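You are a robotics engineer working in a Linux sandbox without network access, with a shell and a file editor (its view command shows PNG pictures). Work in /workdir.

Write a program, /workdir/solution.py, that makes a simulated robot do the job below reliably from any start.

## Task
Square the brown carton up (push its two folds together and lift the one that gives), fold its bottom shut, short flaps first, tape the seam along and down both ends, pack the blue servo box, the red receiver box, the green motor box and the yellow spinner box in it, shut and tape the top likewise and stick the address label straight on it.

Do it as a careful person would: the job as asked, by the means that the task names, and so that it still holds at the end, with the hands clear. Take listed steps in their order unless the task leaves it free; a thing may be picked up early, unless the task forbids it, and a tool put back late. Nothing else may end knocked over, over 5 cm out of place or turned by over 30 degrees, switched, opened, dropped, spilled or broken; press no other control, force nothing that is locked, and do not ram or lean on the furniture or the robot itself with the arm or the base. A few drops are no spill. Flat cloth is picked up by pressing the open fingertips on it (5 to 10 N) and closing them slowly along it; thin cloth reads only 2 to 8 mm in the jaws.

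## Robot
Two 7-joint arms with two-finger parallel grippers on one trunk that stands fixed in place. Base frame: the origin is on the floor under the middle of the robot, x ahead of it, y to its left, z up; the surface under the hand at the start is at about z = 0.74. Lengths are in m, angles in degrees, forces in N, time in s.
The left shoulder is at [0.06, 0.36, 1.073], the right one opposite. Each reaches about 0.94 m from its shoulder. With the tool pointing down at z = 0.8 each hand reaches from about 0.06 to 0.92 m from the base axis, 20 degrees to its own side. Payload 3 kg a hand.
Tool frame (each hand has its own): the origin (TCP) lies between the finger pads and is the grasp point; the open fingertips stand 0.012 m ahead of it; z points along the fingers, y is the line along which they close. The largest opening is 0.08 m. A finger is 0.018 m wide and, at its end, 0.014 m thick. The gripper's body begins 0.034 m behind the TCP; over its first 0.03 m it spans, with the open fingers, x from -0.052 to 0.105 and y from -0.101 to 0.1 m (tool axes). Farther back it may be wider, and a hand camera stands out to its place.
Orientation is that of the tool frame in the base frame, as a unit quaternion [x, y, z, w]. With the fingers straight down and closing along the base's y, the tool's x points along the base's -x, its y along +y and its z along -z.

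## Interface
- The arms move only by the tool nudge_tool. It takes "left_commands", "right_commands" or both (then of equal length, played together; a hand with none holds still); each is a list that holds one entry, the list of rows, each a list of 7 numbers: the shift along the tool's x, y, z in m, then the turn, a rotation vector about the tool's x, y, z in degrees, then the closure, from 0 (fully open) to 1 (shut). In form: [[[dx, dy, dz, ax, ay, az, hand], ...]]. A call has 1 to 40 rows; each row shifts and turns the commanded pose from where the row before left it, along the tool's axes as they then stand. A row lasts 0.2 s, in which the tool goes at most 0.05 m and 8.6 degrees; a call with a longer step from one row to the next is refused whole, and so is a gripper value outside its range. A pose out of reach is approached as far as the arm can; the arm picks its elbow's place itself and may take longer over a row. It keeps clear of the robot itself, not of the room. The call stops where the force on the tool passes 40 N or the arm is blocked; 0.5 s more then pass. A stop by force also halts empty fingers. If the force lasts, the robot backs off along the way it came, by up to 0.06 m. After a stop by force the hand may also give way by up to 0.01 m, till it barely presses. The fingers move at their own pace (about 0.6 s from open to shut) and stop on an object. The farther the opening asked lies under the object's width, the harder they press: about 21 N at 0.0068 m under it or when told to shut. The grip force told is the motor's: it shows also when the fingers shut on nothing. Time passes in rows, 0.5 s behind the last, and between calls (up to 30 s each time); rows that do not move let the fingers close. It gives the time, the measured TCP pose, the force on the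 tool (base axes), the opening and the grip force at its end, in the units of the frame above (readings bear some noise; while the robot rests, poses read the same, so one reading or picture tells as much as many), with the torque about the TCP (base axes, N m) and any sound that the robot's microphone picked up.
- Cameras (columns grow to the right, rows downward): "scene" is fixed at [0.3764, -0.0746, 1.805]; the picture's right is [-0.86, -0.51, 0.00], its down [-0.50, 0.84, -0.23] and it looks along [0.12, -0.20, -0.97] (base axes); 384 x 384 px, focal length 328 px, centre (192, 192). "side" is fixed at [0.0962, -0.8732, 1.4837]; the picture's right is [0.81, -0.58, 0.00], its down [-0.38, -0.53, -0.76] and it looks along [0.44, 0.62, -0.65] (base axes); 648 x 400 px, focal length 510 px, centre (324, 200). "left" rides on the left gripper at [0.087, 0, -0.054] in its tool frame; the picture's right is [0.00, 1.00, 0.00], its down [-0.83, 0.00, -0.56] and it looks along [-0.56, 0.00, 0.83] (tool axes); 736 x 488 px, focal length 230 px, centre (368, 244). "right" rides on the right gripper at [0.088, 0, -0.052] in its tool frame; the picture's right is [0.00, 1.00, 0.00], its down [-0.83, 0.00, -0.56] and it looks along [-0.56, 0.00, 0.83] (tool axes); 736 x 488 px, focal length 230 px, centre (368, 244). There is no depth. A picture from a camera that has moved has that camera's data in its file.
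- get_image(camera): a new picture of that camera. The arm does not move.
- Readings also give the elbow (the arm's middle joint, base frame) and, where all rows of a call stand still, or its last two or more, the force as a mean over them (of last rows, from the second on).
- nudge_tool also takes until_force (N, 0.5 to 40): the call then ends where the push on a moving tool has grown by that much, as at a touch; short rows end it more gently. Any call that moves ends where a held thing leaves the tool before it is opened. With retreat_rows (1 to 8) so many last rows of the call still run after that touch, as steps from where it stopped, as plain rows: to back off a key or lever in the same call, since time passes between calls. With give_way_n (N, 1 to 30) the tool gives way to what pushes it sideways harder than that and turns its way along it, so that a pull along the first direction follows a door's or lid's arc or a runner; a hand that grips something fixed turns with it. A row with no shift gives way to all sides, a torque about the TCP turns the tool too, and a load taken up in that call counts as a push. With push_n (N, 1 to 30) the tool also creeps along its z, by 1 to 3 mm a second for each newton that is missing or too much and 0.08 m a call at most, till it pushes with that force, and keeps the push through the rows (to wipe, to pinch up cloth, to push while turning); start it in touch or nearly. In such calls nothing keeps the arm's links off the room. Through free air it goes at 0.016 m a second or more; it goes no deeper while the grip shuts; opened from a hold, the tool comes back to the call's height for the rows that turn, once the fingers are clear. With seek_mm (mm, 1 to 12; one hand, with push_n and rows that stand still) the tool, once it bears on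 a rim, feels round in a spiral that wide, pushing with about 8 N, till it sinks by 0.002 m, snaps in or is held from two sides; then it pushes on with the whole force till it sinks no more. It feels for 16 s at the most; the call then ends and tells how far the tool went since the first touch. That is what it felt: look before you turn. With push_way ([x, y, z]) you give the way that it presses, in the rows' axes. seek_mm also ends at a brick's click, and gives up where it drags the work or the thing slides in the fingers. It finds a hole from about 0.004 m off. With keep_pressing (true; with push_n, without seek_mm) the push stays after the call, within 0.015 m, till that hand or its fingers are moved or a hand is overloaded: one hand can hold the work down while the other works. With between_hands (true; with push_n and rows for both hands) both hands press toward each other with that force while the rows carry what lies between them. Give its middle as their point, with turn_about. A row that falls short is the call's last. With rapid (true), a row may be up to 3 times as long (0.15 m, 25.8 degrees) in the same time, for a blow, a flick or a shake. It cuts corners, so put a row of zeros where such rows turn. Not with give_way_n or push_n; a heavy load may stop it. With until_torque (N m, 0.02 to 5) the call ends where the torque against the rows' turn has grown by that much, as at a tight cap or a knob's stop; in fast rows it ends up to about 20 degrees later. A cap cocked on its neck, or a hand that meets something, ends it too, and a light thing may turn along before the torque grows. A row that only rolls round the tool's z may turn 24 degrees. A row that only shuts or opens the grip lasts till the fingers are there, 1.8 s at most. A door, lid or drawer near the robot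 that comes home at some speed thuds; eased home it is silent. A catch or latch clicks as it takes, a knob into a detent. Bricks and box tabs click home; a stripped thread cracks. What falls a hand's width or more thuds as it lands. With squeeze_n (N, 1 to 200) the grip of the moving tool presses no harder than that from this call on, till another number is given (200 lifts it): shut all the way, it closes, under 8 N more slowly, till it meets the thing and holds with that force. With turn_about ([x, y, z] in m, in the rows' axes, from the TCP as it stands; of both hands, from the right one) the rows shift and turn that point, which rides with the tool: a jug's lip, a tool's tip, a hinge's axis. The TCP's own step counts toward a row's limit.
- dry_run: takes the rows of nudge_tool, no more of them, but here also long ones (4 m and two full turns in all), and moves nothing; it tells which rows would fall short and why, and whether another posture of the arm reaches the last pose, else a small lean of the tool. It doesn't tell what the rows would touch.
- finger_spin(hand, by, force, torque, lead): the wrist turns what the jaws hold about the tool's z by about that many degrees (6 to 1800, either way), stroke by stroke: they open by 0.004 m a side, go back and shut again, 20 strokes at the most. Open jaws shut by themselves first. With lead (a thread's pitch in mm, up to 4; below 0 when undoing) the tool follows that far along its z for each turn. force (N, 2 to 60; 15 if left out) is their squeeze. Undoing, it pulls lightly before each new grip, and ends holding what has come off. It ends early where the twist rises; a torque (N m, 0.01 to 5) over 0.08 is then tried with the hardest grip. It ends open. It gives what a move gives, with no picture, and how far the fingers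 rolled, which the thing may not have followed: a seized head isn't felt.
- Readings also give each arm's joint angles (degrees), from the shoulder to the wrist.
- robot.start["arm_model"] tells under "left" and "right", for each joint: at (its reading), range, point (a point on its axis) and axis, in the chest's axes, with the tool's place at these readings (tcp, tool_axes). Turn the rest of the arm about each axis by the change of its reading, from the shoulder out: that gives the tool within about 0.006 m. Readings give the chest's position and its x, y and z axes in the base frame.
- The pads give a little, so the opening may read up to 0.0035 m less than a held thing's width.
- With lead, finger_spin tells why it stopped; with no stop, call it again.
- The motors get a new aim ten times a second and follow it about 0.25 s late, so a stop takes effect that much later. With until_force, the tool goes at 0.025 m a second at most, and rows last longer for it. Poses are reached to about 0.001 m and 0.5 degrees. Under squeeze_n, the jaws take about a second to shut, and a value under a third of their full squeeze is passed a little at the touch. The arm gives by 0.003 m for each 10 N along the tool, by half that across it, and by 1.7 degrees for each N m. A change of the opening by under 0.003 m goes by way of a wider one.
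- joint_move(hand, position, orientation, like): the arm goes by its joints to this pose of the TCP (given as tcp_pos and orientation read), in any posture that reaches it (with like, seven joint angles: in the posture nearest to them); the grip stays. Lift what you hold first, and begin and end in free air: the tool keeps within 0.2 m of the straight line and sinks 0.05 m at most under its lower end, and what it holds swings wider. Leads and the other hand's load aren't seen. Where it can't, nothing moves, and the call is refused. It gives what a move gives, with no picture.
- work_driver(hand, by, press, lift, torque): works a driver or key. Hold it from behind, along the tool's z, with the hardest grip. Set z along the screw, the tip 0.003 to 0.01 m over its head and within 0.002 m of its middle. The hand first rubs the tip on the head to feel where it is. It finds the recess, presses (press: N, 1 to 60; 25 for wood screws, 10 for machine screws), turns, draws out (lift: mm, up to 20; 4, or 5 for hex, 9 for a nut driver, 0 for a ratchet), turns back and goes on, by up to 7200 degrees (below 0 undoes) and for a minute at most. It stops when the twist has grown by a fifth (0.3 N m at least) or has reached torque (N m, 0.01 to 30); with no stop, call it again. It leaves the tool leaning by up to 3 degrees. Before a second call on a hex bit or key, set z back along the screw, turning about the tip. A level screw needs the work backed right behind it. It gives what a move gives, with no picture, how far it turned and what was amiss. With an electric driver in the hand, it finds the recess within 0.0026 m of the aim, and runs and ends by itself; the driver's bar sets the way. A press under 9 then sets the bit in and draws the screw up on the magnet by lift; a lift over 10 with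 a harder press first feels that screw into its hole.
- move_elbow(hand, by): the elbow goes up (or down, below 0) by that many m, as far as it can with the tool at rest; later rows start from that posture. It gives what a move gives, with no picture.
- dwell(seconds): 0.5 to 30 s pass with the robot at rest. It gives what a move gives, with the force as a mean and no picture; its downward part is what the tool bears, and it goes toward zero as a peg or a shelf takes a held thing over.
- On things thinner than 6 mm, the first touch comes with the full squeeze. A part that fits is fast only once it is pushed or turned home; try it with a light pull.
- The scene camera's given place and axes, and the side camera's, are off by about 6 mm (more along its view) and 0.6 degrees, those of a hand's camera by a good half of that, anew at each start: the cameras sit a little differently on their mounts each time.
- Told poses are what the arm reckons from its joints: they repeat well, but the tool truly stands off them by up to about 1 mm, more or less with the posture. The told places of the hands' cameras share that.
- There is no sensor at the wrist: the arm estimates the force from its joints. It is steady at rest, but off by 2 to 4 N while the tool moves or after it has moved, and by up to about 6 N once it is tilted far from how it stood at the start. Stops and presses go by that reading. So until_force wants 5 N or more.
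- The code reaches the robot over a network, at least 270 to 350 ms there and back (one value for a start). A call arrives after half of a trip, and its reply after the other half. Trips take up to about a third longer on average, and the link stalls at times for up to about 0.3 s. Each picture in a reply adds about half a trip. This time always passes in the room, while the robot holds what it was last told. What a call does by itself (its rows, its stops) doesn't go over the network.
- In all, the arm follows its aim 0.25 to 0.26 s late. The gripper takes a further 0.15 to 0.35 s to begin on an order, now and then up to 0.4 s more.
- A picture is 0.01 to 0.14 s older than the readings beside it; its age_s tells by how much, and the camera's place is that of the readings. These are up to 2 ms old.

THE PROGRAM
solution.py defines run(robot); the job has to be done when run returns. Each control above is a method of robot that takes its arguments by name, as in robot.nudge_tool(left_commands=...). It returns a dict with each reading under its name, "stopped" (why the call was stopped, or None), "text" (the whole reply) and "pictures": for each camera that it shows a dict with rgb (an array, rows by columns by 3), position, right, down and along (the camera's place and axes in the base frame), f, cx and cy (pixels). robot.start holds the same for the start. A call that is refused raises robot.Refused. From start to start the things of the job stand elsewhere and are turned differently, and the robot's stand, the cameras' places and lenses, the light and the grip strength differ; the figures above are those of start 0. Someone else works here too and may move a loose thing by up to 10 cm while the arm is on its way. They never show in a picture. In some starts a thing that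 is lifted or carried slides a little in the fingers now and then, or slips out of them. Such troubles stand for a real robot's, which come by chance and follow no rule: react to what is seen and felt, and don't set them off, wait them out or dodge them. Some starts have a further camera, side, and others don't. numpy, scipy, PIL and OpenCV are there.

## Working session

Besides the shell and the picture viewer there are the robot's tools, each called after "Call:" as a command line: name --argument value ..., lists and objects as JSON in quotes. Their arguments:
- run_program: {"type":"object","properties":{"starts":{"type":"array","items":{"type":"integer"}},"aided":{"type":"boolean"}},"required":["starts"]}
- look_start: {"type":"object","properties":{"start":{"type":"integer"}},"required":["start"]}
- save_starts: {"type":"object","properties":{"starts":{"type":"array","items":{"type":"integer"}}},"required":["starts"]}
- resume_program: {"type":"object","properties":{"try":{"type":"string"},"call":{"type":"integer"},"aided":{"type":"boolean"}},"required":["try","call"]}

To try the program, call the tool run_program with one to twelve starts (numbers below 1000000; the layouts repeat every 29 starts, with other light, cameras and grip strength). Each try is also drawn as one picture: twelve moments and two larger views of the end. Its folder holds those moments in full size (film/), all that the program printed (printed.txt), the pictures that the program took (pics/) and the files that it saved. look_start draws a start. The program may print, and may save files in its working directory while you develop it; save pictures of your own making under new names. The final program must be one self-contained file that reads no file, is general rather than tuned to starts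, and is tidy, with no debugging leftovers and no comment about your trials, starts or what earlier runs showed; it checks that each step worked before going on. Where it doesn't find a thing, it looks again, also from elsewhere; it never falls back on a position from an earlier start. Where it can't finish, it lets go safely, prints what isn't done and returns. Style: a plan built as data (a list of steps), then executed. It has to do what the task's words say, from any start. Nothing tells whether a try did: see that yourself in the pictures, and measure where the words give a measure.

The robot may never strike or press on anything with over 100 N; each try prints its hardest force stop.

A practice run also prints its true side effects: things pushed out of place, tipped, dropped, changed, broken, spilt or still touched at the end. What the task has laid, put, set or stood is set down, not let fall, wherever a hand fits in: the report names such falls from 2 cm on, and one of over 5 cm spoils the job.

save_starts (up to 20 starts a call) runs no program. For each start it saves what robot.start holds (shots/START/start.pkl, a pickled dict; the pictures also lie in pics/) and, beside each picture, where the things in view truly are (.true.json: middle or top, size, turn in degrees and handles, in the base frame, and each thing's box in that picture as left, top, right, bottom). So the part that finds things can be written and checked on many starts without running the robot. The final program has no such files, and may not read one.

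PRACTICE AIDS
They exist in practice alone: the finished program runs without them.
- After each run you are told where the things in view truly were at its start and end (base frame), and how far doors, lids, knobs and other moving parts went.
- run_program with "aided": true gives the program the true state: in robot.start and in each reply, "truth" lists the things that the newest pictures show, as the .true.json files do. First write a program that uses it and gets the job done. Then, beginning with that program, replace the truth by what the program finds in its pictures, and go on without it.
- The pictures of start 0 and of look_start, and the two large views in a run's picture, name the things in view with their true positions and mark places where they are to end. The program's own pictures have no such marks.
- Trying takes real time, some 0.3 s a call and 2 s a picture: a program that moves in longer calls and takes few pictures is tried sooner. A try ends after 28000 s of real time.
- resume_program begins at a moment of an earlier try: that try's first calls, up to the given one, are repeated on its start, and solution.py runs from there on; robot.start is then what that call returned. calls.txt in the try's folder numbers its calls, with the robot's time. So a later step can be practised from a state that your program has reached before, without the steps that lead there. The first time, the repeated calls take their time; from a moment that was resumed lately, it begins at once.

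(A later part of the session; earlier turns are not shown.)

Call:
run_program --starts '[61,62,66,70,75,77,80,83,85,73]' --aided true

```text
start 61: the program ran to its end; ended at 1304 s after 502 calls; force stops 0; side effects: none; picture: runs/086_start61/film.png
truly, at the start (base frame, m): brown carton middle [0.533, -0.408, 0.742], turned -81.0 degrees; blue servo box middle [0.564, -0.119, 0.754], turned -90.0 degrees; brown carton inside top [0.488, -0.416, 0.818], turned -81.0 degrees; red receiver box middle [0.469, -0.09, 0.752], turned -98.0 degrees; green motor box middle [0.561, -0.216, 0.76], turned -92.0 degrees; yellow spinner box middle [0.681, -0.257, 0.758], turned 176.0 degrees; address label middle [0.764, -0.154, 0.815], turned -104.0 degrees; grey sock middle [0.561, 0.03, 0.769], its own corners (two of the hem, then the upper outer ends) [[0.535, -0.005, 0.745], [0.59, 0.047, 0.749], [0.548, 0.066, 0.75], [0.593, 0.071, 0.75]], the middle of its top edge [0.559, -0.009, 0.775], 21% lying open; brown carton back bottom flap middle [0.469, -0.571, 0.751], turned to 0.0 degrees (shut 90.0, open 0.0); yellow polishing cloth middle [0.383, 0.051, 0.763], its own corners [[0.463, 0.075, 0.743], [0.442, 0.001, 0.75], [0.402, -0.004, 0.741], [0.357, 0.134, 0.742]], 22% lying open; brown carton right bottom flap middle [0.477, -0.6, 0.744], turned to -0.0 degrees (shut 90.0, open 0.0); brown carton front bottom flap middle [0.445, -0.423, 0.742], turned to 0.0 degrees (shut 90.0, open 0.0); brown carton back wall middle [0.556, -0.556, 0.751], turned to 178.0 degrees (shut 90.0, open 0.0); brown carton left bottom flap middle [0.444, -0.392, 0.748], turned to 0.0 degrees (shut 90.0, open 0.0); brown carton right wall middle [0.561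, -0.586, 0.744], turned to 2.0 degrees (shut 90.0, open 0.0); brown carton left wall middle [0.528, -0.379, 0.748], turned to 2.0 degrees (shut 90.0, open 0.0)
truly, at the end (base frame, m): brown carton middle [0.519, -0.247, 0.792], turned 1.0 degrees; blue servo box middle [0.515, -0.287, 0.758], turned 1.0 degrees; brown carton inside top [0.521, -0.323, 0.748], turned 1.0 degrees; red receiver box middle [0.518, -0.357, 0.757], turned -90.0 degrees; green motor box middle [0.514, -0.357, 0.789], turned 0.0 degrees; yellow spinner box middle [0.515, -0.289, 0.79], turned -1.0 degrees; address label middle [0.522, -0.29, 0.845], turned 91.0 degrees; brown carton back top flap middle [0.515, -0.362, 0.843], turned to 90.0 degrees (shut 90.0, open 0.0); brown carton back wall middle [0.516, -0.4, 0.792], turned to 87.6 degrees (shut 90.0, open 0.0); brown carton left top flap middle [0.449, -0.327, 0.839], turned to 90.0 degrees (shut 90.0, open 0.0); red tape gun middle [0.579, -0.799, 0.769], turned -12.0 degrees; brown carton right top flap middle [0.586, -0.32, 0.839], turned to 90.0 degrees (shut 90.0, open 0.0); brown carton left wall middle [0.411, -0.326, 0.792], turned to 92.4 degrees (shut 90.0, open 0.0); brown carton front top flap middle [0.52, -0.285, 0.843], turned to 90.3 degrees (shut 90.0, open 0.0); brown carton back bottom flap middle [0.515, -0.362, 0.742], turned to 90.0 degrees (shut 90.0, open 0.0)
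truly, parts that move: brown carton back bottom flap turns from 90 (shut) to 0 (open) degrees: 0 at the start, 0 to 90.3 on the way, 90 at the end; brown carton right bottom flap turns from 90 (shut) to 0 (open) degrees: -0 at the start, -0 to 151.7 on the way, 89.7 at the end; brown carton front bottom flap turns from 90 (shut) to 0 (open) degrees: 0 at the start, -0.2 to 90.3 on the way, 90 at the end; brown carton back wall turns from 90 (shut) to 0 (open) degrees: 178 at the start, 45 to 178 on the way, 87.6 at the end; brown carton left bottom flap turns from 90 (shut) to 0 (open) degrees: 0 at the start, 0 to 148.6 on the way, 89.7 at the end; brown carton right wall turns from 90 (shut) to 0 (open) degrees: 2 at the start, 2 to 135 on the way, 92.4 at the end; brown carton left wall turns from 90 (shut) to 0 (open) degrees: 2 at the start, 2 to 135 on the way, 92.4 at the end; brown carton back top flap turns from 90 (shut) to 0 (open) degrees: 0 at the start, -120.4 to 90.3 on the way, 90 at the end
While trying to make room: the blue box isn't where it was
While trying to pack the blue servo box: the hand met something at the blue box
The carton is packed, taped and labelled.

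start 62: the program ran to its end; ended at 1217 s after 473 calls; force stops 0; side effects: none; picture: runs/086_start62/film.png
truly, at the start (base frame, m): brown carton middle [0.534, -0.374, 0.742], turned -77.0 degrees; blue servo box middle [0.671, -0.114, 0.754], turned 22.0 degrees; brown carton inside top [0.49, -0.384, 0.818], turned -77.0 degrees; red receiver box middle [0.479, -0.192, 0.752], turned -135.0 degrees; green motor box middle [0.59, -0.209, 0.76], turned 124.0 degrees; yellow spinner box middle [0.547, -0.111, 0.758], turned -78.0 degrees; address label middle [0.767, -0.169, 0.815], turned -92.0 degrees; brown carton back bottom flap middle [0.481, -0.54, 0.751], turned to 0.0 degrees (shut 90.0, open 0.0); brown carton right bottom flap middle [0.492, -0.569, 0.744], turned to -0.0 degrees (shut 90.0, open 0.0); grey sock middle [0.561, 0.03, 0.769], its own corners (two of the hem, then the upper outer ends) [[0.535, -0.006, 0.745], [0.59, 0.046, 0.749], [0.548, 0.065, 0.75], [0.593, 0.071, 0.75]], the middle of its top edge [0.559, -0.009, 0.775], 21% lying open; brown carton front bottom flap middle [0.447, -0.394, 0.742], turned to 0.0 degrees (shut 90.0, open 0.0); brown carton back wall middle [0.568, -0.52, 0.751], turned to 178.0 degrees (shut 90.0, open 0.0); brown carton left bottom flap middle [0.444, -0.364, 0.748], turned to 0.0 degrees (shut 90.0, open 0.0); yellow polishing cloth middle [0.383, 0.051, 0.763], its own corners [[0.463, 0.075, 0.743], [0.442, 0.001, 0.75], [0.402, -0.005, 0.741], [0.357, 0.134, 0.742]], 22% lying open; brown carton right wall middle [0.575, -0.55, 0.744], turned to 2.0 degrees (shut 90.0, open 0.0); brown carton left wall middle [0.527, -0.345, 0.748], turned to 2.0 degrees (shut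 90.0, open 0.0)
truly, at the end (base frame, m): brown carton middle [0.55, -0.239, 0.793], turned 2.0 degrees; blue servo box middle [0.547, -0.284, 0.758], turned -178.0 degrees; brown carton inside top [0.553, -0.316, 0.748], turned 2.0 degrees; red receiver box middle [0.551, -0.349, 0.755], turned -178.0 degrees; green motor box middle [0.55, -0.347, 0.787], turned -178.0 degrees; yellow spinner box middle [0.547, -0.288, 0.79], turned 92.0 degrees; address label middle [0.554, -0.28, 0.845], turned 91.0 degrees; brown carton back top flap middle [0.548, -0.355, 0.843], turned to 90.0 degrees (shut 90.0, open 0.0); red tape gun middle [0.609, -0.725, 0.769], turned 31.0 degrees; brown carton back wall middle [0.549, -0.393, 0.792], turned to 87.7 degrees (shut 90.0, open 0.0); brown carton left top flap middle [0.481, -0.32, 0.839], turned to 90.0 degrees (shut 90.0, open 0.0); brown carton left wall middle [0.443, -0.32, 0.792], turned to 92.3 degrees (shut 90.0, open 0.0); brown carton right top flap middle [0.618, -0.312, 0.839], turned to 90.2 degrees (shut 90.0, open 0.0); brown carton front top flap middle [0.552, -0.277, 0.843], turned to 90.2 degrees (shut 90.0, open 0.0)
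truly, parts that move: brown carton back bottom flap turns from 90 (shut) to 0 (open) degrees: 0 at the start, 0 to 90.3 on the way, 89.9 at the end; brown carton right bottom flap turns from 90 (shut) to 0 (open) degrees: -0 at the start, -0 to 152.2 on the way, 89.7 at the end; brown carton front bottom flap turns from 90 (shut) to 0 (open) degrees: 0 at the start, 0 to 90.3 on the way, 89.9 at the end; brown carton back wall turns from 90 (shut) to 0 (open) degrees: 178 at the start, 45 to 178 on the way, 87.7 at the end; brown carton left bottom flap turns from 90 (shut) to 0 (open) degrees: 0 at the start, 0 to 148.7 on the way, 89.7 at the end; brown carton right wall turns from 90 (shut) to 0 (open) degrees: 2 at the start, 2 to 135 on the way, 92.3 at the end; brown carton left wall turns from 90 (shut) to 0 (open) degrees: 2 at the start, 2 to 135 on the way, 92.3 at the end; brown carton back top flap turns from 90 (shut) to 0 (open) degrees: 0 at the start, -121.5 to 90.3 on the way, 90 at the end
While trying to pack the yellow spinner box: the yellow box isn't where it was
The carton is packed, taped and labelled.

start 66: the program ran to its end; ended at 1155 s after 444 calls; force stops 0; side effects: none; picture: runs/086_start66/film.png
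truly, at the start (base frame, m): brown carton middle [0.471, -0.35, 0.742], turned -86.0 degrees; blue servo box middle [0.616, -0.161, 0.754], turned 106.0 degrees; brown carton inside top [0.427, -0.353, 0.818], turned -86.0 degrees; red receiver box middle [0.451, -0.147, 0.752], turned -100.0 degrees; green motor box middle [0.516, -0.065, 0.76], turned 0.0 degrees; yellow spinner box middle [0.648, -0.055, 0.758], turned 86.0 degrees; address label middle [0.764, -0.192, 0.815], turned -85.0 degrees; brown carton back bottom flap middle [0.394, -0.506, 0.751], turned to 0.0 degrees (shut 90.0, open 0.0); brown carton back wall middle [0.483, -0.499, 0.751], turned to 178.0 degrees (shut 90.0, open 0.0); brown carton back top flap middle [0.571, -0.493, 0.751], turned to 0.0 degrees (shut 90.0, open 0.0); brown carton front bottom flap middle [0.383, -0.356, 0.742], turned to 0.0 degrees (shut 90.0, open 0.0); brown carton left bottom flap middle [0.384, -0.326, 0.748], turned to 0.0 degrees (shut 90.0, open 0.0); grey sock middle [0.561, 0.08, 0.769], its own corners (two of the hem, then the upper outer ends) [[0.535, 0.045, 0.745], [0.59, 0.097, 0.749], [0.548, 0.116, 0.75], [0.593, 0.121, 0.75]], the middle of its top edge [0.559, 0.041, 0.775], 21% lying open; brown carton left wall middle [0.469, -0.32, 0.748], turned to 2.0 degrees (shut 90.0, open 0.0); yellow polishing cloth middle [0.383, 0.101, 0.763], its own corners [[0.463, 0.125, 0.743], [0.442, 0.051, 0.75], [0.402, 0.046, 0.741], [0.357, 0.184, 0.742]], 22% lying open; brown carton front top flap middle [0.56, -0.343, 0.742], turned to 0.0 degrees (shut 90.0, open 0.0)
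truly, at the end (base frame, m): brown carton middle [0.565, -0.255, 0.793], turned 0.0 degrees; blue servo box middle [0.561, -0.298, 0.758], turned 0.0 degrees; brown carton inside top [0.565, -0.331, 0.748], turned 0.0 degrees; red receiver box middle [0.56, -0.368, 0.755], turned 0.0 degrees; green motor box middle [0.558, -0.366, 0.787], turned 0.0 degrees; yellow spinner box middle [0.561, -0.299, 0.79], turned -91.0 degrees; address label middle [0.565, -0.294, 0.845], turned 90.0 degrees; brown carton back top flap middle [0.559, -0.37, 0.843], turned to 89.9 degrees (shut 90.0, open 0.0); brown carton back wall middle [0.558, -0.408, 0.792], turned to 87.6 degrees (shut 90.0, open 0.0); brown carton left top flap middle [0.493, -0.333, 0.839], turned to 89.9 degrees (shut 90.0, open 0.0); red tape gun middle [0.629, -0.731, 0.769], turned 16.0 degrees; brown carton left wall middle [0.455, -0.331, 0.792], turned to 92.4 degrees (shut 90.0, open 0.0); yellow polishing cloth middle [0.383, 0.101, 0.763], its own corners [[0.463, 0.125, 0.743], [0.442, 0.051, 0.75], [0.402, 0.046, 0.741], [0.357, 0.184, 0.742]], 22% lying open; brown carton right top flap middle [0.631, -0.33, 0.839], turned to 89.9 degrees (shut 90.0, open 0.0); brown carton front top flap middle [0.565, -0.293, 0.843], turned to 90.2 degrees (shut 90.0, open 0.0)
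truly, parts that move: brown carton back bottom flap turns from 90 (shut) to 0 (open) degrees: 0 at the start, 0 to 90.3 on the way, 89.9 at the end; brown carton back wall turns from 90 (shut) to 0 (open) degrees: 178 at the start, 45 to 178 on the way, 87.6 at the end; brown carton back top flap turns from 90 (shut) to 0 (open) degrees: 0 at the start, -119.6 to 90.3 on the way, 89.9 at the end; brown carton front bottom flap turns from 90 (shut) to 0 (open) degrees: 0 at the start, -0.2 to 90.3 on the way, 89.9 at the end; brown carton left bottom flap turns from 90 (shut) to 0 (open) degrees: 0 at the start, 0 to 151.3 on the way, 89.7 at the end; brown carton left wall turns from 90 (shut) to 0 (open) degrees: 2 at the start, 2 to 135 on the way, 92.4 at the end; brown carton front top flap turns from 90 (shut) to 0 (open) degrees: 0 at the start, -124.1 to 90.3 on the way, 90.2 at the end; brown carton left top flap turns from 90 (shut) to 0 (open) degrees: 0 at the start, -77.5 to 149.4 on the way, 89.9 at the end
The carton is packed, taped and labelled.

start 70: the program ran to its end; ended at 1341 s after 522 calls; force stops 0; side effects: none; picture: runs/086_start70/film.png
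truly, at the start (base frame, m): brown carton middle [0.672, -0.368, 0.742], turned -114.0 degrees; blue servo box middle [0.575, -0.089, 0.754], turned 75.0 degrees; brown carton inside top [0.631, -0.35, 0.818], turned -114.0 degrees; red receiver box middle [0.502, -0.121, 0.752], turned 1.0 degrees; green motor box middle [0.592, -0.18, 0.76], turned -123.0 degrees; yellow spinner box middle [0.525, -0.272, 0.758], turned 75.0 degrees; address label middle [0.838, -0.205, 0.815], turned -62.0 degrees; yellow polishing cloth middle [0.483, 0.051, 0.763], its own corners [[0.563, 0.075, 0.743], [0.542, 0.001, 0.75], [0.502, -0.004, 0.741], [0.457, 0.134, 0.742]], 22% lying open; grey sock middle [0.661, 0.03, 0.769], its own corners (two of the hem, then the upper outer ends) [[0.635, -0.005, 0.745], [0.69, 0.047, 0.749], [0.648, 0.066, 0.75], [0.693, 0.071, 0.75]], the middle of its top edge [0.659, -0.009, 0.775], 21% lying open; brown carton back bottom flap middle [0.53, -0.468, 0.751], turned to 0.0 degrees (shut 90.0, open 0.0); brown carton right bottom flap middle [0.521, -0.498, 0.744], turned to -0.0 degrees (shut 90.0, open 0.0); brown carton front bottom flap middle [0.591, -0.332, 0.742], turned to 0.0 degrees (shut 90.0, open 0.0); brown carton left bottom flap middle [0.607, -0.306, 0.748], turned to 0.0 degrees (shut 90.0, open 0.0); red terry cloth middle [0.727, 0.204, 0.76], its own corners [[0.717, 0.229, 0.743], [0.831, 0.228, 0.743], [0.84, 0.2, 0.743], [0.645, 0.27, 0.743]], 26% lying open; brown carton back wall middle [0.611, -0.505, 0.751], turned to 178.0 degrees (shut 90.0, open 0.0); grey sock middle [0.805, 0.026, 0.771], its own corners (two of the hem, then the upper outer ends) [[0.759, 0.046, 0.743], [0.795, 0.006, 0.754], [0.813,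 0.034, 0.741], [0.83, 0.081, 0.742]], the middle of its top edge [0.813, 0.039, 0.83], 22% lying open
truly, at the end (base frame, m): brown carton middle [0.523, -0.244, 0.793], turned 4.0 degrees; blue servo box middle [0.521, -0.287, 0.758], turned -3.0 degrees; brown carton inside top [0.527, -0.321, 0.748], turned 4.0 degrees; red receiver box middle [0.527, -0.359, 0.755], turned 4.0 degrees; green motor box middle [0.527, -0.354, 0.787], turned -98.0 degrees; yellow spinner box middle [0.523, -0.293, 0.79], turned 5.0 degrees; address label middle [0.524, -0.282, 0.845], turned 95.0 degrees; brown carton back top flap middle [0.524, -0.36, 0.843], turned to 89.9 degrees (shut 90.0, open 0.0); brown carton back wall middle [0.526, -0.398, 0.792], turned to 87.7 degrees (shut 90.0, open 0.0); brown carton left top flap middle [0.456, -0.327, 0.839], turned to 90.1 degrees (shut 90.0, open 0.0); red tape gun middle [0.671, -0.723, 0.769], turned 15.0 degrees; brown carton left wall middle [0.418, -0.328, 0.793], turned to 92.3 degrees (shut 90.0, open 0.0); brown carton right top flap middle [0.593, -0.315, 0.839], turned to 89.9 degrees (shut 90.0, open 0.0); brown carton front top flap middle [0.525, -0.283, 0.843], turned to 90.2 degrees (shut 90.0, open 0.0); brown carton back bottom flap middle [0.524, -0.36, 0.742], turned to 89.9 degrees (shut 90.0, open 0.0)
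truly, parts that move: brown carton back bottom flap turns from 90 (shut) to 0 (open) degrees: 0 at the start, 0 to 90.3 on the way, 89.9 at the end; brown carton right bottom flap turns from 90 (shut) to 0 (open) degrees: -0 at the start, -0 to 152.6 on the way, 89.7 at the end; brown carton front bottom flap turns from 90 (shut) to 0 (open) degrees: 0 at the start, 0 to 90.3 on the way, 89.9 at the end; brown carton left bottom flap turns from 90 (shut) to 0 (open) degrees: 0 at the start, 0 to 148.6 on the way, 89.7 at the end; brown carton back wall turns from 90 (shut) to 0 (open) degrees: 178 at the start, 45 to 178 on the way, 87.7 at the end; brown carton right wall turns from 90 (shut) to 0 (open) degrees: 2 at the start, 2 to 135 on the way, 92.3 at the end; brown carton back top flap turns from 90 (shut) to 0 (open) degrees: 0 at the start, -118.9 to 90.3 on the way, 89.9 at the end; brown carton right top flap turns from 90 (shut) to 0 (open) degrees: -0 at the start, -25.3 to 149.7 on the way, 89.9 at the end
While trying to make room: the red box isn't gripped
While trying to bring the flat carton into reach: the flat carton didn't follow the fingers
The carton is packed, taped and labelled.

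start 75: the program ran to its end; ended at 1424 s after 548 calls; force stops 7, the hardest at 58 N; side effects: parcel label is still touched; picture: runs/086_start75/film.png
truly, at the start (base frame, m): brown carton middle [0.506, -0.364, 0.742], turned -63.0 degrees; blue servo box middle [0.44, -0.16, 0.754], turned 12.0 degrees; brown carton inside top [0.466, -0.384, 0.818], turned -63.0 degrees; red receiver box middle [0.433, -0.068, 0.752], turned -67.0 degrees; green motor box middle [0.617, -0.142, 0.76], turned 84.0 degrees; yellow spinner box middle [0.53, -0.077, 0.758], turned 177.0 degrees; address label middle [0.748, -0.167, 0.815], turned -78.0 degrees; grey sock middle [0.561, 0.08, 0.769], its own corners (two of the hem, then the upper outer ends) [[0.535, 0.045, 0.745], [0.59, 0.097, 0.749], [0.548, 0.116, 0.75], [0.593, 0.121, 0.75]], the middle of its top edge [0.559, 0.041, 0.775], 21% lying open; yellow polishing cloth middle [0.383, 0.101, 0.763], its own corners [[0.463, 0.125, 0.743], [0.442, 0.051, 0.75], [0.402, 0.046, 0.741], [0.357, 0.184, 0.742]], 22% lying open; grey sock middle [0.705, 0.076, 0.771], its own corners (two of the hem, then the upper outer ends) [[0.659, 0.096, 0.743], [0.695, 0.056, 0.754], [0.713, 0.084, 0.741], [0.73, 0.131, 0.742]], the middle of its top edge [0.713, 0.089, 0.83], 22% lying open; brown carton left bottom flap middle [0.416, -0.375, 0.748], turned to 0.0 degrees (shut 90.0, open 0.0); brown carton front bottom flap middle [0.426, -0.404, 0.742], turned to 0.0 degrees (shut 90.0, open 0.0); brown carton back bottom flap middle [0.494, -0.538, 0.751], turned to 0.0 degrees (shut 90.0, open 0.0); brown carton left wall middle [0.492, -0.337, 0.748], turned to 2.0 degrees (shut 90.0, open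 0.0); brown carton back wall middle [0.573, -0.498, 0.751], turned to 178.0 degrees (shut 90.0, open 0.0); brown carton right bottom flap middle [0.511, -0.563, 0.744], turned to -0.0 degrees (shut 90.0, open 0.0)
truly, at the end (base frame, m): brown carton middle [0.547, -0.237, 0.792], turned 0.0 degrees; blue servo box middle [0.543, -0.277, 0.757], turned 180.0 degrees; brown carton inside top [0.548, -0.314, 0.748], turned 0.0 degrees; red receiver box middle [0.545, -0.346, 0.757], turned -91.0 degrees; green motor box middle [0.539, -0.35, 0.789], turned -2.0 degrees; yellow spinner box middle [0.544, -0.28, 0.789], turned 92.0 degrees; address label middle [0.513, -0.317, 1.025], turned 96.0 degrees; brown carton back top flap middle [0.542, -0.353, 0.843], turned to 90.1 degrees (shut 90.0, open 0.0); brown carton front top flap middle [0.547, -0.275, 0.843], turned to 90.3 degrees (shut 90.0, open 0.0); brown carton right top flap middle [0.613, -0.312, 0.839], turned to 90.0 degrees (shut 90.0, open 0.0); brown carton left top flap middle [0.476, -0.316, 0.839], turned to 90.0 degrees (shut 90.0, open 0.0); brown carton back wall middle [0.542, -0.391, 0.792], turned to 87.7 degrees (shut 90.0, open 0.0); brown carton right wall middle [0.651, -0.314, 0.792], turned to 92.3 degrees (shut 90.0, open 0.0); brown carton left wall middle [0.438, -0.314, 0.792], turned to 92.3 degrees (shut 90.0, open 0.0); brown carton back bottom flap middle [0.542, -0.353, 0.742], turned to 90.0 degrees (shut 90.0, open 0.0); brown carton front bottom flap middle [0.547, -0.275, 0.742], turned to 90.0 degrees (shut 90.0, open 0.0)
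truly, parts that move: brown carton left bottom flap turns from 90 (shut) to 0 (open) degrees: 0 at the start, 0 to 148.9 on the way, 89.7 at the end; brown carton front bottom flap turns from 90 (shut) to 0 (open) degrees: 0 at the start, 0 to 90.3 on the way, 90 at the end; brown carton back bottom flap turns from 90 (shut) to 0 (open) degrees: 0 at the start, 0 to 90.3 on the way, 90 at the end; brown carton left wall turns from 90 (shut) to 0 (open) degrees: 2 at the start, 2 to 135 on the way, 92.3 at the end; brown carton back wall turns from 90 (shut) to 0 (open) degrees: 178 at the start, 45 to 178 on the way, 87.7 at the end; brown carton right bottom flap turns from 90 (shut) to 0 (open) degrees: -0 at the start, -0 to 152.1 on the way, 89.7 at the end; brown carton back top flap turns from 90 (shut) to 0 (open) degrees: 0 at the start, -121.9 to 90.3 on the way, 90.1 at the end; brown carton left top flap turns from 90 (shut) to 0 (open) degrees: 0 at the start, -73.6 to 149.6 on the way, 90 at the end
While trying to bring the flat carton into reach: the flat carton didn't follow the fingers
While trying to square it up: stopped in row 5 (left hand): the force on the tool passed its limit at 40 N (the readings are from after the stop); the commanded pose is now the measured one
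While trying to stick the label on: left hand out of reach, approached as far as the arm can: row 2 (row 2: the arm would meet the other arm; short by 0.011 m and 1.0 degrees)
While trying to stick the label on: stopped in row 21 (right hand): the force on the tool passed its limit at 56 N (the readings are from after the stop) (hand on the other arm); the commanded pose is now the measured one
While trying to stick the label on: stopped in row 21 (right hand): the force on the tool passed its limit at 57 N (the readings are from after the stop) (hand on the other arm); the commanded pose is now the measured one
While trying to stick the label on: stopped in row 21 (left hand): the force on the tool passed its limit at 55 N (the readings are from after the stop) (hand on the other arm); the commanded pose is now the measured one
While trying to stick the label on: stopped in row 21 (left hand): the force on the tool passed its limit at 54 N (the readings are from after the stop) (hand on the other arm); the commanded pose is now the measured one
While trying to stick the label on: stopped in row 21 (left hand): the force on the tool passed its limit at 58 N (the readings are from after the stop) (hand on the other arm); the commanded pose is now the measured one
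While trying to stick the label on: stopped in row 21 (right hand): the force on the tool passed its limit at 51 N (the readings are from after the stop) (hand on the other arm); the commanded pose is now the measured one
Not done: stick the label on; press it on; leave the tape gun in its place; clear the hands

start 77: the program ran to its end; ended at 1089 s after 418 calls; force stops 0; side effects: none; picture: runs/086_start77/film.png
truly, at the start (base frame, m): brown carton middle [0.698, -0.278, 0.742], turned -100.0 degrees; blue servo box middle [0.699, -0.025, 0.754], turned -161.0 degrees; brown carton inside top [0.654, -0.27, 0.818], turned -100.0 degrees; red receiver box middle [0.524, -0.048, 0.752], turned 58.0 degrees; green motor box middle [0.794, -0.011, 0.76], turned -60.0 degrees; yellow spinner box middle [0.612, -0.065, 0.758], turned -83.0 degrees; address label middle [0.871, -0.133, 0.815], turned -92.0 degrees; brown carton back bottom flap middle [0.585, -0.41, 0.751], turned to 0.0 degrees (shut 90.0, open 0.0); grey sock middle [0.661, 0.13, 0.769], its own corners (two of the hem, then the upper outer ends) [[0.635, 0.095, 0.745], [0.69, 0.147, 0.749], [0.648, 0.166, 0.75], [0.693, 0.171, 0.75]], the middle of its top edge [0.659, 0.091, 0.775], 21% lying open; brown carton right bottom flap middle [0.584, -0.441, 0.744], turned to -0.0 degrees (shut 90.0, open 0.0); yellow polishing cloth middle [0.483, 0.151, 0.763], its own corners [[0.562, 0.175, 0.743], [0.542, 0.101, 0.75], [0.501, 0.096, 0.741], [0.457, 0.234, 0.742]], 22% lying open; brown carton front bottom flap middle [0.611, -0.263, 0.742], turned to 0.0 degrees (shut 90.0, open 0.0); brown carton left bottom flap middle [0.62, -0.234, 0.748], turned to 0.0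 degrees (shut 90.0, open 0.0); brown carton back wall middle [0.673, -0.425, 0.751], turned to 178.0 degrees (shut 90.0, open 0.0); brown carton right wall middle [0.668, -0.455, 0.744], turned to 2.0 degrees (shut 90.0, open 0.0); grey sock middle [0.805, 0.126, 0.771], its own corners (two of the hem, then the upper outer ends) [[0.759, 0.146, 0.743], [0.795, 0.106, 0.754], [0.813, 0.134, 0.741], [0.83, 0.181, 0.742]], the middle of its top edge [0.813, 0.139, 0.83], 22% lying open
truly, at the end (base frame, m): brown carton middle [0.557, -0.229, 0.792], turned 1.0 degrees; blue servo box middle [0.555, -0.272, 0.759], turned -89.0 degrees; brown carton inside top [0.558, -0.306, 0.748], turned 1.0 degrees; green motor box middle [0.555, -0.339, 0.787], turned -179.0 degrees; yellow spinner box middle [0.557, -0.274, 0.791], turned 91.0 degrees; address label middle [0.556, -0.271, 0.845], turned 91.0 degrees; brown carton back top flap middle [0.553, -0.345, 0.843], turned to 90.0 degrees (shut 90.0, open 0.0); brown carton back wall middle [0.554, -0.383, 0.792], turned to 87.6 degrees (shut 90.0, open 0.0); brown carton left top flap middle [0.487, -0.309, 0.839], turned to 90.0 degrees (shut 90.0, open 0.0); red tape gun middle [0.652, -0.704, 0.769], turned 4.0 degrees; yellow polishing cloth middle [0.483, 0.151, 0.763], its own corners [[0.562, 0.175, 0.743], [0.542, 0.101, 0.75], [0.501, 0.096, 0.741], [0.457, 0.234, 0.742]], 22% lying open; brown carton left wall middle [0.448, -0.308, 0.792], turned to 92.4 degrees (shut 90.0, open 0.0); brown carton right top flap middle [0.624, -0.303, 0.839], turned to 90.0 degrees (shut 90.0, open 0.0); brown carton front top flap middle [0.558, -0.267, 0.843], turned to 90.3 degrees (shut 90.0, open 0.0)
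truly, parts that move: brown carton back bottom flap turns from 90 (shut) to 0 (open) degrees: 0 at the start, 0 to 90.3 on the way, 90 at the end; brown carton right bottom flap turns from 90 (shut) to 0 (open) degrees: -0 at the start, -0 to 151.4 on the way, 89.7 at the end; brown carton front bottom flap turns from 90 (shut) to 0 (open) degrees: 0 at the start, -0.1 to 90.3 on the way, 90 at the end; brown carton left bottom flap turns from 90 (shut) to 0 (open) degrees: 0 at the start, 0 to 149.4 on the way, 89.7 at the end; brown carton back wall turns from 90 (shut) to 0 (open) degrees: 178 at the start, 45 to 178 on the way, 87.6 at the end; brown carton right wall turns from 90 (shut) to 0 (open) degrees: 2 at the start, 2 to 135 on the way, 92.4 at the end; brown carton right top flap turns from 90 (shut) to 0 (open) degrees: -0 at the start, -23.1 to 150.6 on the way, 90 at the end; brown carton back top flap turns from 90 (shut) to 0 (open) degrees: 0 at the start, -121.1 to 90.3 on the way, 90 at the end
The carton is packed, taped and labelled.

start 80: the program ran to its end; ended at 1233 s after 477 calls; force stops 0; side effects: none; picture: runs/086_start80/film.png
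truly, at the start (base frame, m): brown carton middle [0.464, -0.247, 0.742], turned -83.0 degrees; blue servo box middle [0.544, -0.061, 0.754], turned 167.0 degrees; brown carton inside top [0.42, -0.252, 0.818], turned -83.0 degrees; red receiver box middle [0.429, 0.011, 0.752], turned 91.0 degrees; green motor box middle [0.685, 0.008, 0.76], turned -169.0 degrees; yellow spinner box middle [0.798, 0.0, 0.758], turned -84.0 degrees; address label middle [0.737, -0.141, 0.815], turned -86.0 degrees; grey sock middle [0.561, 0.13, 0.769], its own corners (two of the hem, then the upper outer ends) [[0.535, 0.094, 0.745], [0.59, 0.146, 0.749], [0.548, 0.165, 0.75], [0.593, 0.171, 0.75]], the middle of its top edge [0.559, 0.091, 0.775], 21% lying open; brown carton back wall middle [0.482, -0.396, 0.751], turned to 178.0 degrees (shut 90.0, open 0.0); brown carton back bottom flap middle [0.394, -0.407, 0.751], turned to 0.0 degrees (shut 90.0, open 0.0); yellow polishing cloth middle [0.383, 0.151, 0.763], its own corners [[0.463, 0.175, 0.743], [0.442, 0.101, 0.75], [0.402, 0.095, 0.741], [0.357, 0.234, 0.742]], 22% lying open; brown carton back top flap middle [0.57, -0.385, 0.751], turned to 0.0 degrees (shut 90.0, open 0.0); red tape gun middle [0.554, -0.622, 0.769], turned 0.0 degrees; grey sock middle [0.705, 0.125, 0.771], its own corners (two of the hem, then the upper outer ends) [[0.659, 0.146, 0.743], [0.695, 0.106, 0.754], [0.713, 0.134, 0.741], [0.73, 0.18, 0.742]], the middle of its top edge [0.713, 0.138, 0.83], 22% lying open; brown carton front bottom flap middle [0.376, -0.258, 0.742], turned to 0.0 degrees (shut 90.0, open 0.0); brown carton left wall middle [0.46, -0.217, 0.748], turned to 2.0 degrees (shut 90.0, open 0.0)
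truly, at the end (base frame, m): brown carton middle [0.512, -0.249, 0.792], turned 1.0 degrees; blue servo box middle [0.508, -0.293, 0.758], turned 1.0 degrees; brown carton inside top [0.514, -0.325, 0.748], turned 1.0 degrees; red receiver box middle [0.509, -0.356, 0.757], turned 89.0 degrees; green motor box middle [0.512, -0.358, 0.789], turned 180.0 degrees; yellow spinner box middle [0.507, -0.296, 0.79], turned 1.0 degrees; address label middle [0.515, -0.289, 0.845], turned 91.0 degrees; red tape gun middle [0.559, -0.625, 0.769], turned 1.0 degrees; brown carton back top flap middle [0.508, -0.364, 0.843], turned to 90.0 degrees (shut 90.0, open 0.0); brown carton back wall middle [0.509, -0.402, 0.792], turned to 87.6 degrees (shut 90.0, open 0.0); yellow polishing cloth middle [0.383, 0.151, 0.763], its own corners [[0.463, 0.175, 0.743], [0.442, 0.101, 0.75], [0.402, 0.095, 0.741], [0.357, 0.234, 0.742]], 22% lying open; brown carton left top flap middle [0.442, -0.328, 0.839], turned to 90.1 degrees (shut 90.0, open 0.0); brown carton right top flap middle [0.579, -0.323, 0.839], turned to 89.9 degrees (shut 90.0, open 0.0); brown carton front top flap middle [0.513, -0.287, 0.843], turned to 90.2 degrees (shut 90.0, open 0.0); brown carton left wall middle [0.404, -0.328, 0.792], turned to 92.4 degrees (shut 90.0, open 0.0); red terry cloth middle [0.627, 0.303, 0.76], its own corners [[0.617, 0.329, 0.743], [0.731, 0.328, 0.743], [0.74, 0.3, 0.743], [0.545, 0.37, 0.743]], 26% lying open
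truly, parts that move: brown carton back wall turns from 90 (shut) to 0 (open) degrees: 178 at the start, 45 to 178 on the way, 87.6 at the end; brown carton back bottom flap turns from 90 (shut) to 0 (open) degrees: 0 at the start, 0 to 90.3 on the way, 90 at the end; brown carton back top flap turns from 90 (shut) to 0 (open) degrees: 0 at the start, -122 to 90.3 on the way, 90 at the end; brown carton front bottom flap turns from 90 (shut) to 0 (open) degrees: 0 at the start, -0.1 to 90.3 on the way, 90 at the end; brown carton left wall turns from 90 (shut) to 0 (open) degrees: 2 at the start, 2 to 135 on the way, 92.4 at the end; brown carton left top flap turns from 90 (shut) to 0 (open) degrees: 0 at the start, -74.4 to 152.7 on the way, 90.1 at the end; brown carton right wall turns from 90 (shut) to 0 (open) degrees: 2 at the start, 2 to 135 on the way, 92.4 at the end; brown carton right top flap turns from 90 (shut) to 0 (open) degrees: -0 at the start, -18.2 to 150.5 on the way, 89.9 at the end
While trying to make room: the yellow box isn't where it was
While trying to tape the top: right hand out of reach, approached as far as the arm can: row 5 (row 5: the arm would meet the robot's body; short by 0.005 m and 0.0 degrees)
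The carton is packed, taped and labelled.

start 83: the program ran to its end; ended at 1159 s after 461 calls; force stops 0; side effects: none; picture: runs/086_start83/film.png
truly, at the start (base frame, m): brown carton middle [0.734, -0.263, 0.742], turned -77.0 degrees; blue servo box middle [0.561, -0.169, 0.754], turned -17.0 degrees; brown carton inside top [0.691, -0.274, 0.818], turned -77.0 degrees; red receiver box middle [0.734, -0.078, 0.752], turned 61.0 degrees; green motor box middle [0.646, -0.105, 0.76], turned 180.0 degrees; yellow spinner box middle [0.823, 0.005, 0.758], turned 123.0 degrees; address label middle [0.877, -0.129, 0.815], turned -72.0 degrees; grey sock middle [0.661, 0.13, 0.769], its own corners (two of the hem, then the upper outer ends) [[0.635, 0.095, 0.745], [0.69, 0.147, 0.749], [0.648, 0.166, 0.75], [0.693, 0.171, 0.75]], the middle of its top edge [0.659, 0.091, 0.775], 21% lying open; grey sock middle [0.805, 0.126, 0.771], its own corners (two of the hem, then the upper outer ends) [[0.759, 0.146, 0.743], [0.795, 0.106, 0.754], [0.813, 0.134, 0.741], [0.83, 0.181, 0.742]], the middle of its top edge [0.813, 0.139, 0.83], 22% lying open; brown carton back bottom flap middle [0.682, -0.43, 0.751], turned to 0.0 degrees (shut 90.0, open 0.0); brown carton right bottom flap middle [0.693, -0.458, 0.744], turned to -0.0 degrees (shut 90.0, open 0.0); brown carton front bottom flap middle [0.648, -0.284, 0.742], turned to 0.0 degrees (shut 90.0, open 0.0); brown carton left bottom flap middle [0.645, -0.253, 0.748], turned to 0.0 degrees (shut 90.0, open 0.0); yellow polishing cloth middle [0.483, 0.151, 0.763], its own corners [[0.562, 0.175, 0.743], [0.542, 0.101, 0.75], [0.501, 0.096, 0.741], [0.457, 0.234, 0.742]],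 22% lying open; label feeder middle [0.901, -0.121, 0.777], turned -72.0 degrees; brown carton back wall middle [0.769, -0.409, 0.751], turned to 178.0 degrees (shut 90.0, open 0.0)
truly, at the end (base frame, m): brown carton middle [0.56, -0.229, 0.793], turned -2.0 degrees; blue servo box middle [0.553, -0.272, 0.758], turned 178.0 degrees; brown carton inside top [0.557, -0.306, 0.748], turned -2.0 degrees; red receiver box middle [0.552, -0.346, 0.755], turned 178.0 degrees; green motor box middle [0.552, -0.339, 0.787], turned 178.0 degrees; yellow spinner box middle [0.552, -0.275, 0.79], turned 177.0 degrees; address label middle [0.561, -0.272, 0.845], turned 87.0 degrees; brown carton back top flap middle [0.549, -0.344, 0.843], turned to 90.0 degrees (shut 90.0, open 0.0); brown carton back wall middle [0.548, -0.382, 0.792], turned to 87.7 degrees (shut 90.0, open 0.0); brown carton left top flap middle [0.485, -0.305, 0.839], turned to 89.9 degrees (shut 90.0, open 0.0); yellow polishing cloth middle [0.483, 0.151, 0.763], its own corners [[0.562, 0.175, 0.743], [0.542, 0.101, 0.75], [0.501, 0.096, 0.741], [0.457, 0.234, 0.742]], 22% lying open; brown carton left wall middle [0.447, -0.302, 0.792], turned to 92.3 degrees (shut 90.0, open 0.0); red tape gun middle [0.705, -0.709, 0.769], turned -3.0 degrees; brown carton right top flap middle [0.623, -0.307, 0.839], turned to 89.9 degrees (shut 90.0, open 0.0); brown carton front top flap middle [0.558, -0.267, 0.843], turned to 90.2 degrees (shut 90.0, open 0.0)
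truly, parts that move: brown carton back bottom flap turns from 90 (shut) to 0 (open) degrees: 0 at the start, 0 to 90.3 on the way, 89.9 at the end; brown carton right bottom flap turns from 90 (shut) to 0 (open) degrees: -0 at the start, -0 to 151.1 on the way, 89.7 at the end; brown carton front bottom flap turns from 90 (shut) to 0 (open) degrees: 0 at the start, -0.2 to 90.3 on the way, 90 at the end; brown carton left bottom flap turns from 90 (shut) to 0 (open) degrees: 0 at the start, 0 to 150.5 on the way, 89.7 at the end; brown carton back wall turns from 90 (shut) to 0 (open) degrees: 178 at the start, 45 to 178 on the way, 87.7 at the end; brown carton right wall turns from 90 (shut) to 0 (open) degrees: 2 at the start, 2 to 135 on the way, 92.3 at the end; brown carton right top flap turns from 90 (shut) to 0 (open) degrees: -0 at the start, -24.7 to 152.4 on the way, 89.9 at the end; brown carton left wall turns from 90 (shut) to 0 (open) degrees: 2 at the start, 2 to 135 on the way, 92.3 at the end
While trying to tape the top: stopped in row 11 (right hand): the held thing left the tool; the commanded pose is now the measured one
The carton is packed, taped and labelled.

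start 85: the program ran to its end; ended at 1150 s after 441 calls; force stops 0; side effects: none; picture: runs/086_start85/film.png
truly, at the start (base frame, m): brown carton middle [0.507, -0.287, 0.742], turned -83.0 degrees; blue servo box middle [0.55, -0.107, 0.754], turned 169.0 degrees; brown carton inside top [0.463, -0.292, 0.818], turned -83.0 degrees; red receiver box middle [0.779, 0.005, 0.752], turned 6.0 degrees; green motor box middle [0.655, -0.074, 0.76], turned -168.0 degrees; yellow spinner box middle [0.458, -0.037, 0.758], turned -170.0 degrees; address label middle [0.774, -0.12, 0.815], turned -97.0 degrees; grey sock middle [0.561, 0.13, 0.769], its own corners (two of the hem, then the upper outer ends) [[0.535, 0.095, 0.745], [0.59, 0.147, 0.749], [0.548, 0.166, 0.75], [0.593, 0.171, 0.75]], the middle of its top edge [0.559, 0.091, 0.775], 21% lying open; brown carton front bottom flap middle [0.419, -0.297, 0.742], turned to 0.0 degrees (shut 90.0, open 0.0); brown carton left bottom flap middle [0.419, -0.266, 0.748], turned to 0.0 degrees (shut 90.0, open 0.0); brown carton back bottom flap middle [0.436, -0.446, 0.751], turned to 0.0 degrees (shut 90.0, open 0.0); brown carton left wall middle [0.504, -0.257, 0.748], turned to 2.0 degrees (shut 90.0, open 0.0); grey sock middle [0.705, 0.126, 0.771], its own corners (two of the hem, then the upper outer ends) [[0.659, 0.146, 0.743], [0.695, 0.106, 0.754], [0.713, 0.134, 0.741], [0.73, 0.181, 0.742]], the middle of its top edge [0.713, 0.139, 0.83], 22% lying open; brown carton back wall middle [0.524, -0.435, 0.751], turned to 178.0 degrees (shut 90.0, open 0.0); yellow polishing cloth middle [0.383, 0.151, 0.763], its own corners [[0.462, 0.175, 0.743], [0.442, 0.101, 0.75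], [0.401, 0.096, 0.741], [0.357, 0.234, 0.742]], 22% lying open; brown carton left top flap middle [0.588, -0.247, 0.748], turned to 0.0 degrees (shut 90.0, open 0.0)
truly, at the end (base frame, m): brown carton middle [0.52, -0.249, 0.792], turned 1.0 degrees; blue servo box middle [0.516, -0.29, 0.758], turned 1.0 degrees; brown carton inside top [0.522, -0.326, 0.748], turned 1.0 degrees; red receiver box middle [0.516, -0.363, 0.755], turned 3.0 degrees; green motor box middle [0.517, -0.361, 0.787], turned 92.0 degrees; yellow spinner box middle [0.515, -0.292, 0.79], turned 0.0 degrees; address label middle [0.522, -0.291, 0.845], turned 90.0 degrees; red tape gun middle [0.568, -0.616, 0.769], turned -4.0 degrees; brown carton back top flap middle [0.516, -0.365, 0.843], turned to 90.0 degrees (shut 90.0, open 0.0); brown carton back wall middle [0.517, -0.403, 0.792], turned to 87.6 degrees (shut 90.0, open 0.0); brown carton left top flap middle [0.45, -0.329, 0.839], turned to 89.9 degrees (shut 90.0, open 0.0); yellow polishing cloth middle [0.383, 0.151, 0.763], its own corners [[0.462, 0.175, 0.743], [0.442, 0.101, 0.75], [0.401, 0.096, 0.741], [0.357, 0.234, 0.742]], 22% lying open; brown carton right top flap middle [0.587, -0.323, 0.839], turned to 89.9 degrees (shut 90.0, open 0.0); brown carton left wall middle [0.412, -0.328, 0.792], turned to 92.4 degrees (shut 90.0, open 0.0); brown carton front top flap middle [0.521, -0.288, 0.843], turned to 90.2 degrees (shut 90.0, open 0.0); red terry cloth middle [0.627, 0.304, 0.76], its own corners [[0.617, 0.329, 0.743], [0.731, 0.328, 0.743], [0.74, 0.3, 0.743], [0.544, 0.37, 0.743]], 26% lying open
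truly, parts that move: brown carton front bottom flap turns from 90 (shut) to 0 (open) degrees: 0 at the start, -0.1 to 90.3 on the way, 90 at the end; brown carton left bottom flap turns from 90 (shut) to 0 (open) degrees: 0 at the start, 0 to 151.4 on the way, 89.7 at the end; brown carton back bottom flap turns from 90 (shut) to 0 (open) degrees: 0 at the start, 0 to 90.3 on the way, 90 at the end; brown carton left wall turns from 90 (shut) to 0 (open) degrees: 2 at the start, 2 to 135 on the way, 92.4 at the end; brown carton back wall turns from 90 (shut) to 0 (open) degrees: 178 at the start, 45 to 178 on the way, 87.6 at the end; brown carton left top flap turns from 90 (shut) to 0 (open) degrees: 0 at the start, -78.2 to 151.6 on the way, 89.9 at the end; brown carton back top flap turns from 90 (shut) to 0 (open) degrees: 0 at the start, -120.4 to 90.3 on the way, 90 at the end; brown carton right wall turns from 90 (shut) to 0 (open) degrees: 2 at the start, 2 to 135 on the way, 92.4 at the end
The carton is packed, taped and labelled.

start 73: the program ran to its end; ended at 1123 s after 438 calls; force stops 0; side effects: none; picture: runs/086_start73/film.png
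truly, at the start (base frame, m): brown carton middle [0.533, -0.306, 0.742], turned -68.0 degrees; blue servo box middle [0.482, -0.072, 0.754], turned 104.0 degrees; brown carton inside top [0.492, -0.323, 0.818], turned -68.0 degrees; red receiver box middle [0.403, 0.028, 0.752], turned 22.0 degrees; green motor box middle [0.663, -0.072, 0.76], turned 156.0 degrees; yellow spinner box middle [0.57, -0.01, 0.758], turned 27.0 degrees; address label middle [0.771, -0.064, 0.815], turned -110.0 degrees; brown carton left bottom flap middle [0.443, -0.311, 0.748], turned to 0.0 degrees (shut 90.0, open 0.0); brown carton front bottom flap middle [0.451, -0.34, 0.742], turned to 0.0 degrees (shut 90.0, open 0.0); grey sock middle [0.561, 0.13, 0.769], its own corners (two of the hem, then the upper outer ends) [[0.535, 0.095, 0.745], [0.59, 0.147, 0.749], [0.548, 0.166, 0.75], [0.593, 0.171, 0.75]], the middle of its top edge [0.559, 0.091, 0.775], 21% lying open; brown carton left wall middle [0.522, -0.278, 0.748], turned to 2.0 degrees (shut 90.0, open 0.0); brown carton back bottom flap middle [0.508, -0.479, 0.751], turned to 0.0 degrees (shut 90.0, open 0.0); yellow polishing cloth middle [0.383, 0.151, 0.763], its own corners [[0.462, 0.175, 0.743], [0.442, 0.101, 0.75], [0.401, 0.096, 0.741], [0.357, 0.234, 0.742]], 22% lying open; brown carton right bottom flap middle [0.523, -0.505, 0.744], turned to -0.0 degrees (shut 90.0, open 0.0); brown carton back wall middle [0.59, -0.445, 0.751], turned to 178.0 degrees (shut 90.0, open 0.0); brown carton right wall middle [0.602, -0.473, 0.744], turned to 2.0 degrees (shut 90.0, open 0.0)
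truly, at the end (base frame, m): brown carton middle [0.53, -0.225, 0.793], turned 2.0 degrees; blue servo box middle [0.527, -0.266, 0.758], turned 1.0 degrees; brown carton inside top [0.532, -0.302, 0.748], turned 2.0 degrees; red receiver box middle [0.529, -0.339, 0.755], turned 1.0 degrees; green motor box middle [0.529, -0.334, 0.787], turned 92.0 degrees; yellow spinner box middle [0.526, -0.265, 0.79], turned -178.0 degrees; address label middle [0.532, -0.263, 0.845], turned 92.0 degrees; red tape gun middle [0.569, -0.662, 0.769], turned -14.0 degrees; brown carton back top flap middle [0.527, -0.341, 0.843], turned to 90.0 degrees (shut 90.0, open 0.0); yellow polishing cloth middle [0.383, 0.151, 0.763], its own corners [[0.462, 0.175, 0.743], [0.442, 0.101, 0.75], [0.401, 0.096, 0.741], [0.357, 0.234, 0.742]], 22% lying open; brown carton back wall middle [0.528, -0.379, 0.792], turned to 87.6 degrees (shut 90.0, open 0.0); brown carton left top flap middle [0.46, -0.306, 0.839], turned to 90.6 degrees (shut 90.0, open 0.0); red terry cloth middle [0.627, 0.304, 0.76], its own corners [[0.617, 0.329, 0.743], [0.731, 0.328, 0.743], [0.74, 0.3, 0.743], [0.544, 0.37, 0.743]], 26% lying open; brown carton right top flap middle [0.598, -0.298, 0.839], turned to 90.0 degrees (shut 90.0, open 0.0); brown carton left wall middle [0.422, -0.305, 0.792], turned to 92.4 degrees (shut 90.0, open 0.0); brown carton front top flap middle [0.531, -0.263, 0.843], turned to 90.3 degrees (shut 90.0, open 0.0)
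truly, parts that move: brown carton left bottom flap turns from 90 (shut) to 0 (open) degrees: 0 at the start, 0 to 152 on the way, 89.7 at the end; brown carton front bottom flap turns from 90 (shut) to 0 (open) degrees: 0 at the start, -0.1 to 90.3 on the way, 90 at the end; brown carton left wall turns from 90 (shut) to 0 (open) degrees: 2 at the start, 2 to 135 on the way, 92.4 at the end; brown carton back bottom flap turns from 90 (shut) to 0 (open) degrees: 0 at the start, 0 to 90.3 on the way, 89.9 at the end; brown carton right bottom flap turns from 90 (shut) to 0 (open) degrees: -0 at the start, -0 to 151.6 on the way, 89.7 at the end; brown carton back wall turns from 90 (shut) to 0 (open) degrees: 178 at the start, 45 to 178 on the way, 87.6 at the end; brown carton right wall turns from 90 (shut) to 0 (open) degrees: 2 at the start, 2 to 135 on the way, 92.4 at the end; brown carton back top flap turns from 90 (shut) to 0 (open) degrees: 0 at the start, -119.3 to 90.4 on the way, 90 at the end
While trying to bring the flat carton into reach: the flat carton didn't follow the fingers
The carton is packed, taped and labelled.
```

```bash
cd /workdir; sort -k2 -n /tmp/w/mem.log | tail -2; for s in 61 62 66 70 75 77 80 83 85 73; do echo "--- $s"; grep -E "TROUBLE|TAPE|BAD" runs/086_start$s/log.txt | cut -c1-150; done
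```

```text
09:18:10 3128 41 0.25
08:58:09 3507 41 6.60
--- 61
   TROUBLE Trouble("the blue box isn't where it was")
   TAPE [1. 1. 1.]
   TROUBLE Trouble('the hand met something at the blue box')
   TAPE [1. 1. 1.]
--- 62
   TAPE [1. 1. 1.]
   TROUBLE Trouble("the yellow box isn't where it was")
   TAPE [1. 1. 1.]
--- 66
   TAPE [1. 1. 1.]
   TAPE [0.98 1.   1.  ]
--- 70
   TROUBLE Trouble("the red box isn't gripped")
   TROUBLE Trouble("the flat carton didn't follow the fingers")
   SEE 564,-315 y-0.4 a85,85,3,-4 sk-3 q0.63 err -1.2,-3.7 y-0.4 true 90,88,0,0 BAD
   TAPE [1. 1. 1.]
   TAPE [0.98 1.   1.  ]
--- 75
   TROUBLE Trouble("the flat carton didn't follow the fingers")
   TROUBLE Trouble('stopped in row 5 (left hand): the force on the tool passed its limit at 40 N (the readings are from after the stop); the commanded
   SEE 564,-314 y-2.4 a84,86,54,55 sk-2 q0.70 err 1.7,-1.2 y-2.4 true 90,89,52,52 BAD
   TAPE [1. 1. 1.]
   TAPE [1. 1. 1.]
   TROUBLE OutOfReach('left hand out of reach, approached as far as the arm can: row 2 (row 2: the arm would meet the other arm; short by 0.011 m and 
   TROUBLE Trouble('stopped in row 21 (right hand): the force on the tool passed its limit at 56 N (the readings are from after the stop) (hand on the
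   TROUBLE Trouble('stopped in row 21 (right hand): the force on the tool passed its limit at 57 N (the readings are from after the stop) (hand on the
   TROUBLE Trouble('stopped in row 21 (left hand): the force on the tool passed its limit at 55 N (the readings are from after the stop) (hand on the 
   TROUBLE Trouble('stopped in row 21 (left hand): the force on the tool passed its limit at 54 N (the readings are from after the stop) (hand on the 
   TROUBLE Trouble('stopped in row 21 (left hand): the force on the tool passed its limit at 58 N (the readings are from after the stop) (hand on the 
   TROUBLE Trouble('stopped in row 21 (right hand): the force on the tool passed its limit at 51 N (the readings are from after the stop) (hand on the
--- 77
   TAPE [1. 1. 1.]
   TAPE [1. 1. 1.]
--- 80
   TROUBLE Trouble("the yellow box isn't where it was")
   TAPE [1. 1. 1.]
   TROUBLE OutOfReach("right hand out of reach, approached as far as the arm can: row 5 (row 5: the arm would meet the robot's body; short by 0.005 m 
   TAPE [1. 1. 1.]
--- 83
   TAPE [1. 1. 1.]
   TROUBLE Trouble('stopped in row 11 (right hand): the held thing left the tool; the commanded pose is now the measured one')
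   TAPE [1. 1. 1.]
--- 85
   TAPE [1. 1. 1.]
   TAPE [1. 1. 1.]
--- 73
   TROUBLE Trouble("the flat carton didn't follow the fingers")
   TAPE [1. 1. 1.]
   TAPE [0.98 1.   1.  ]
```

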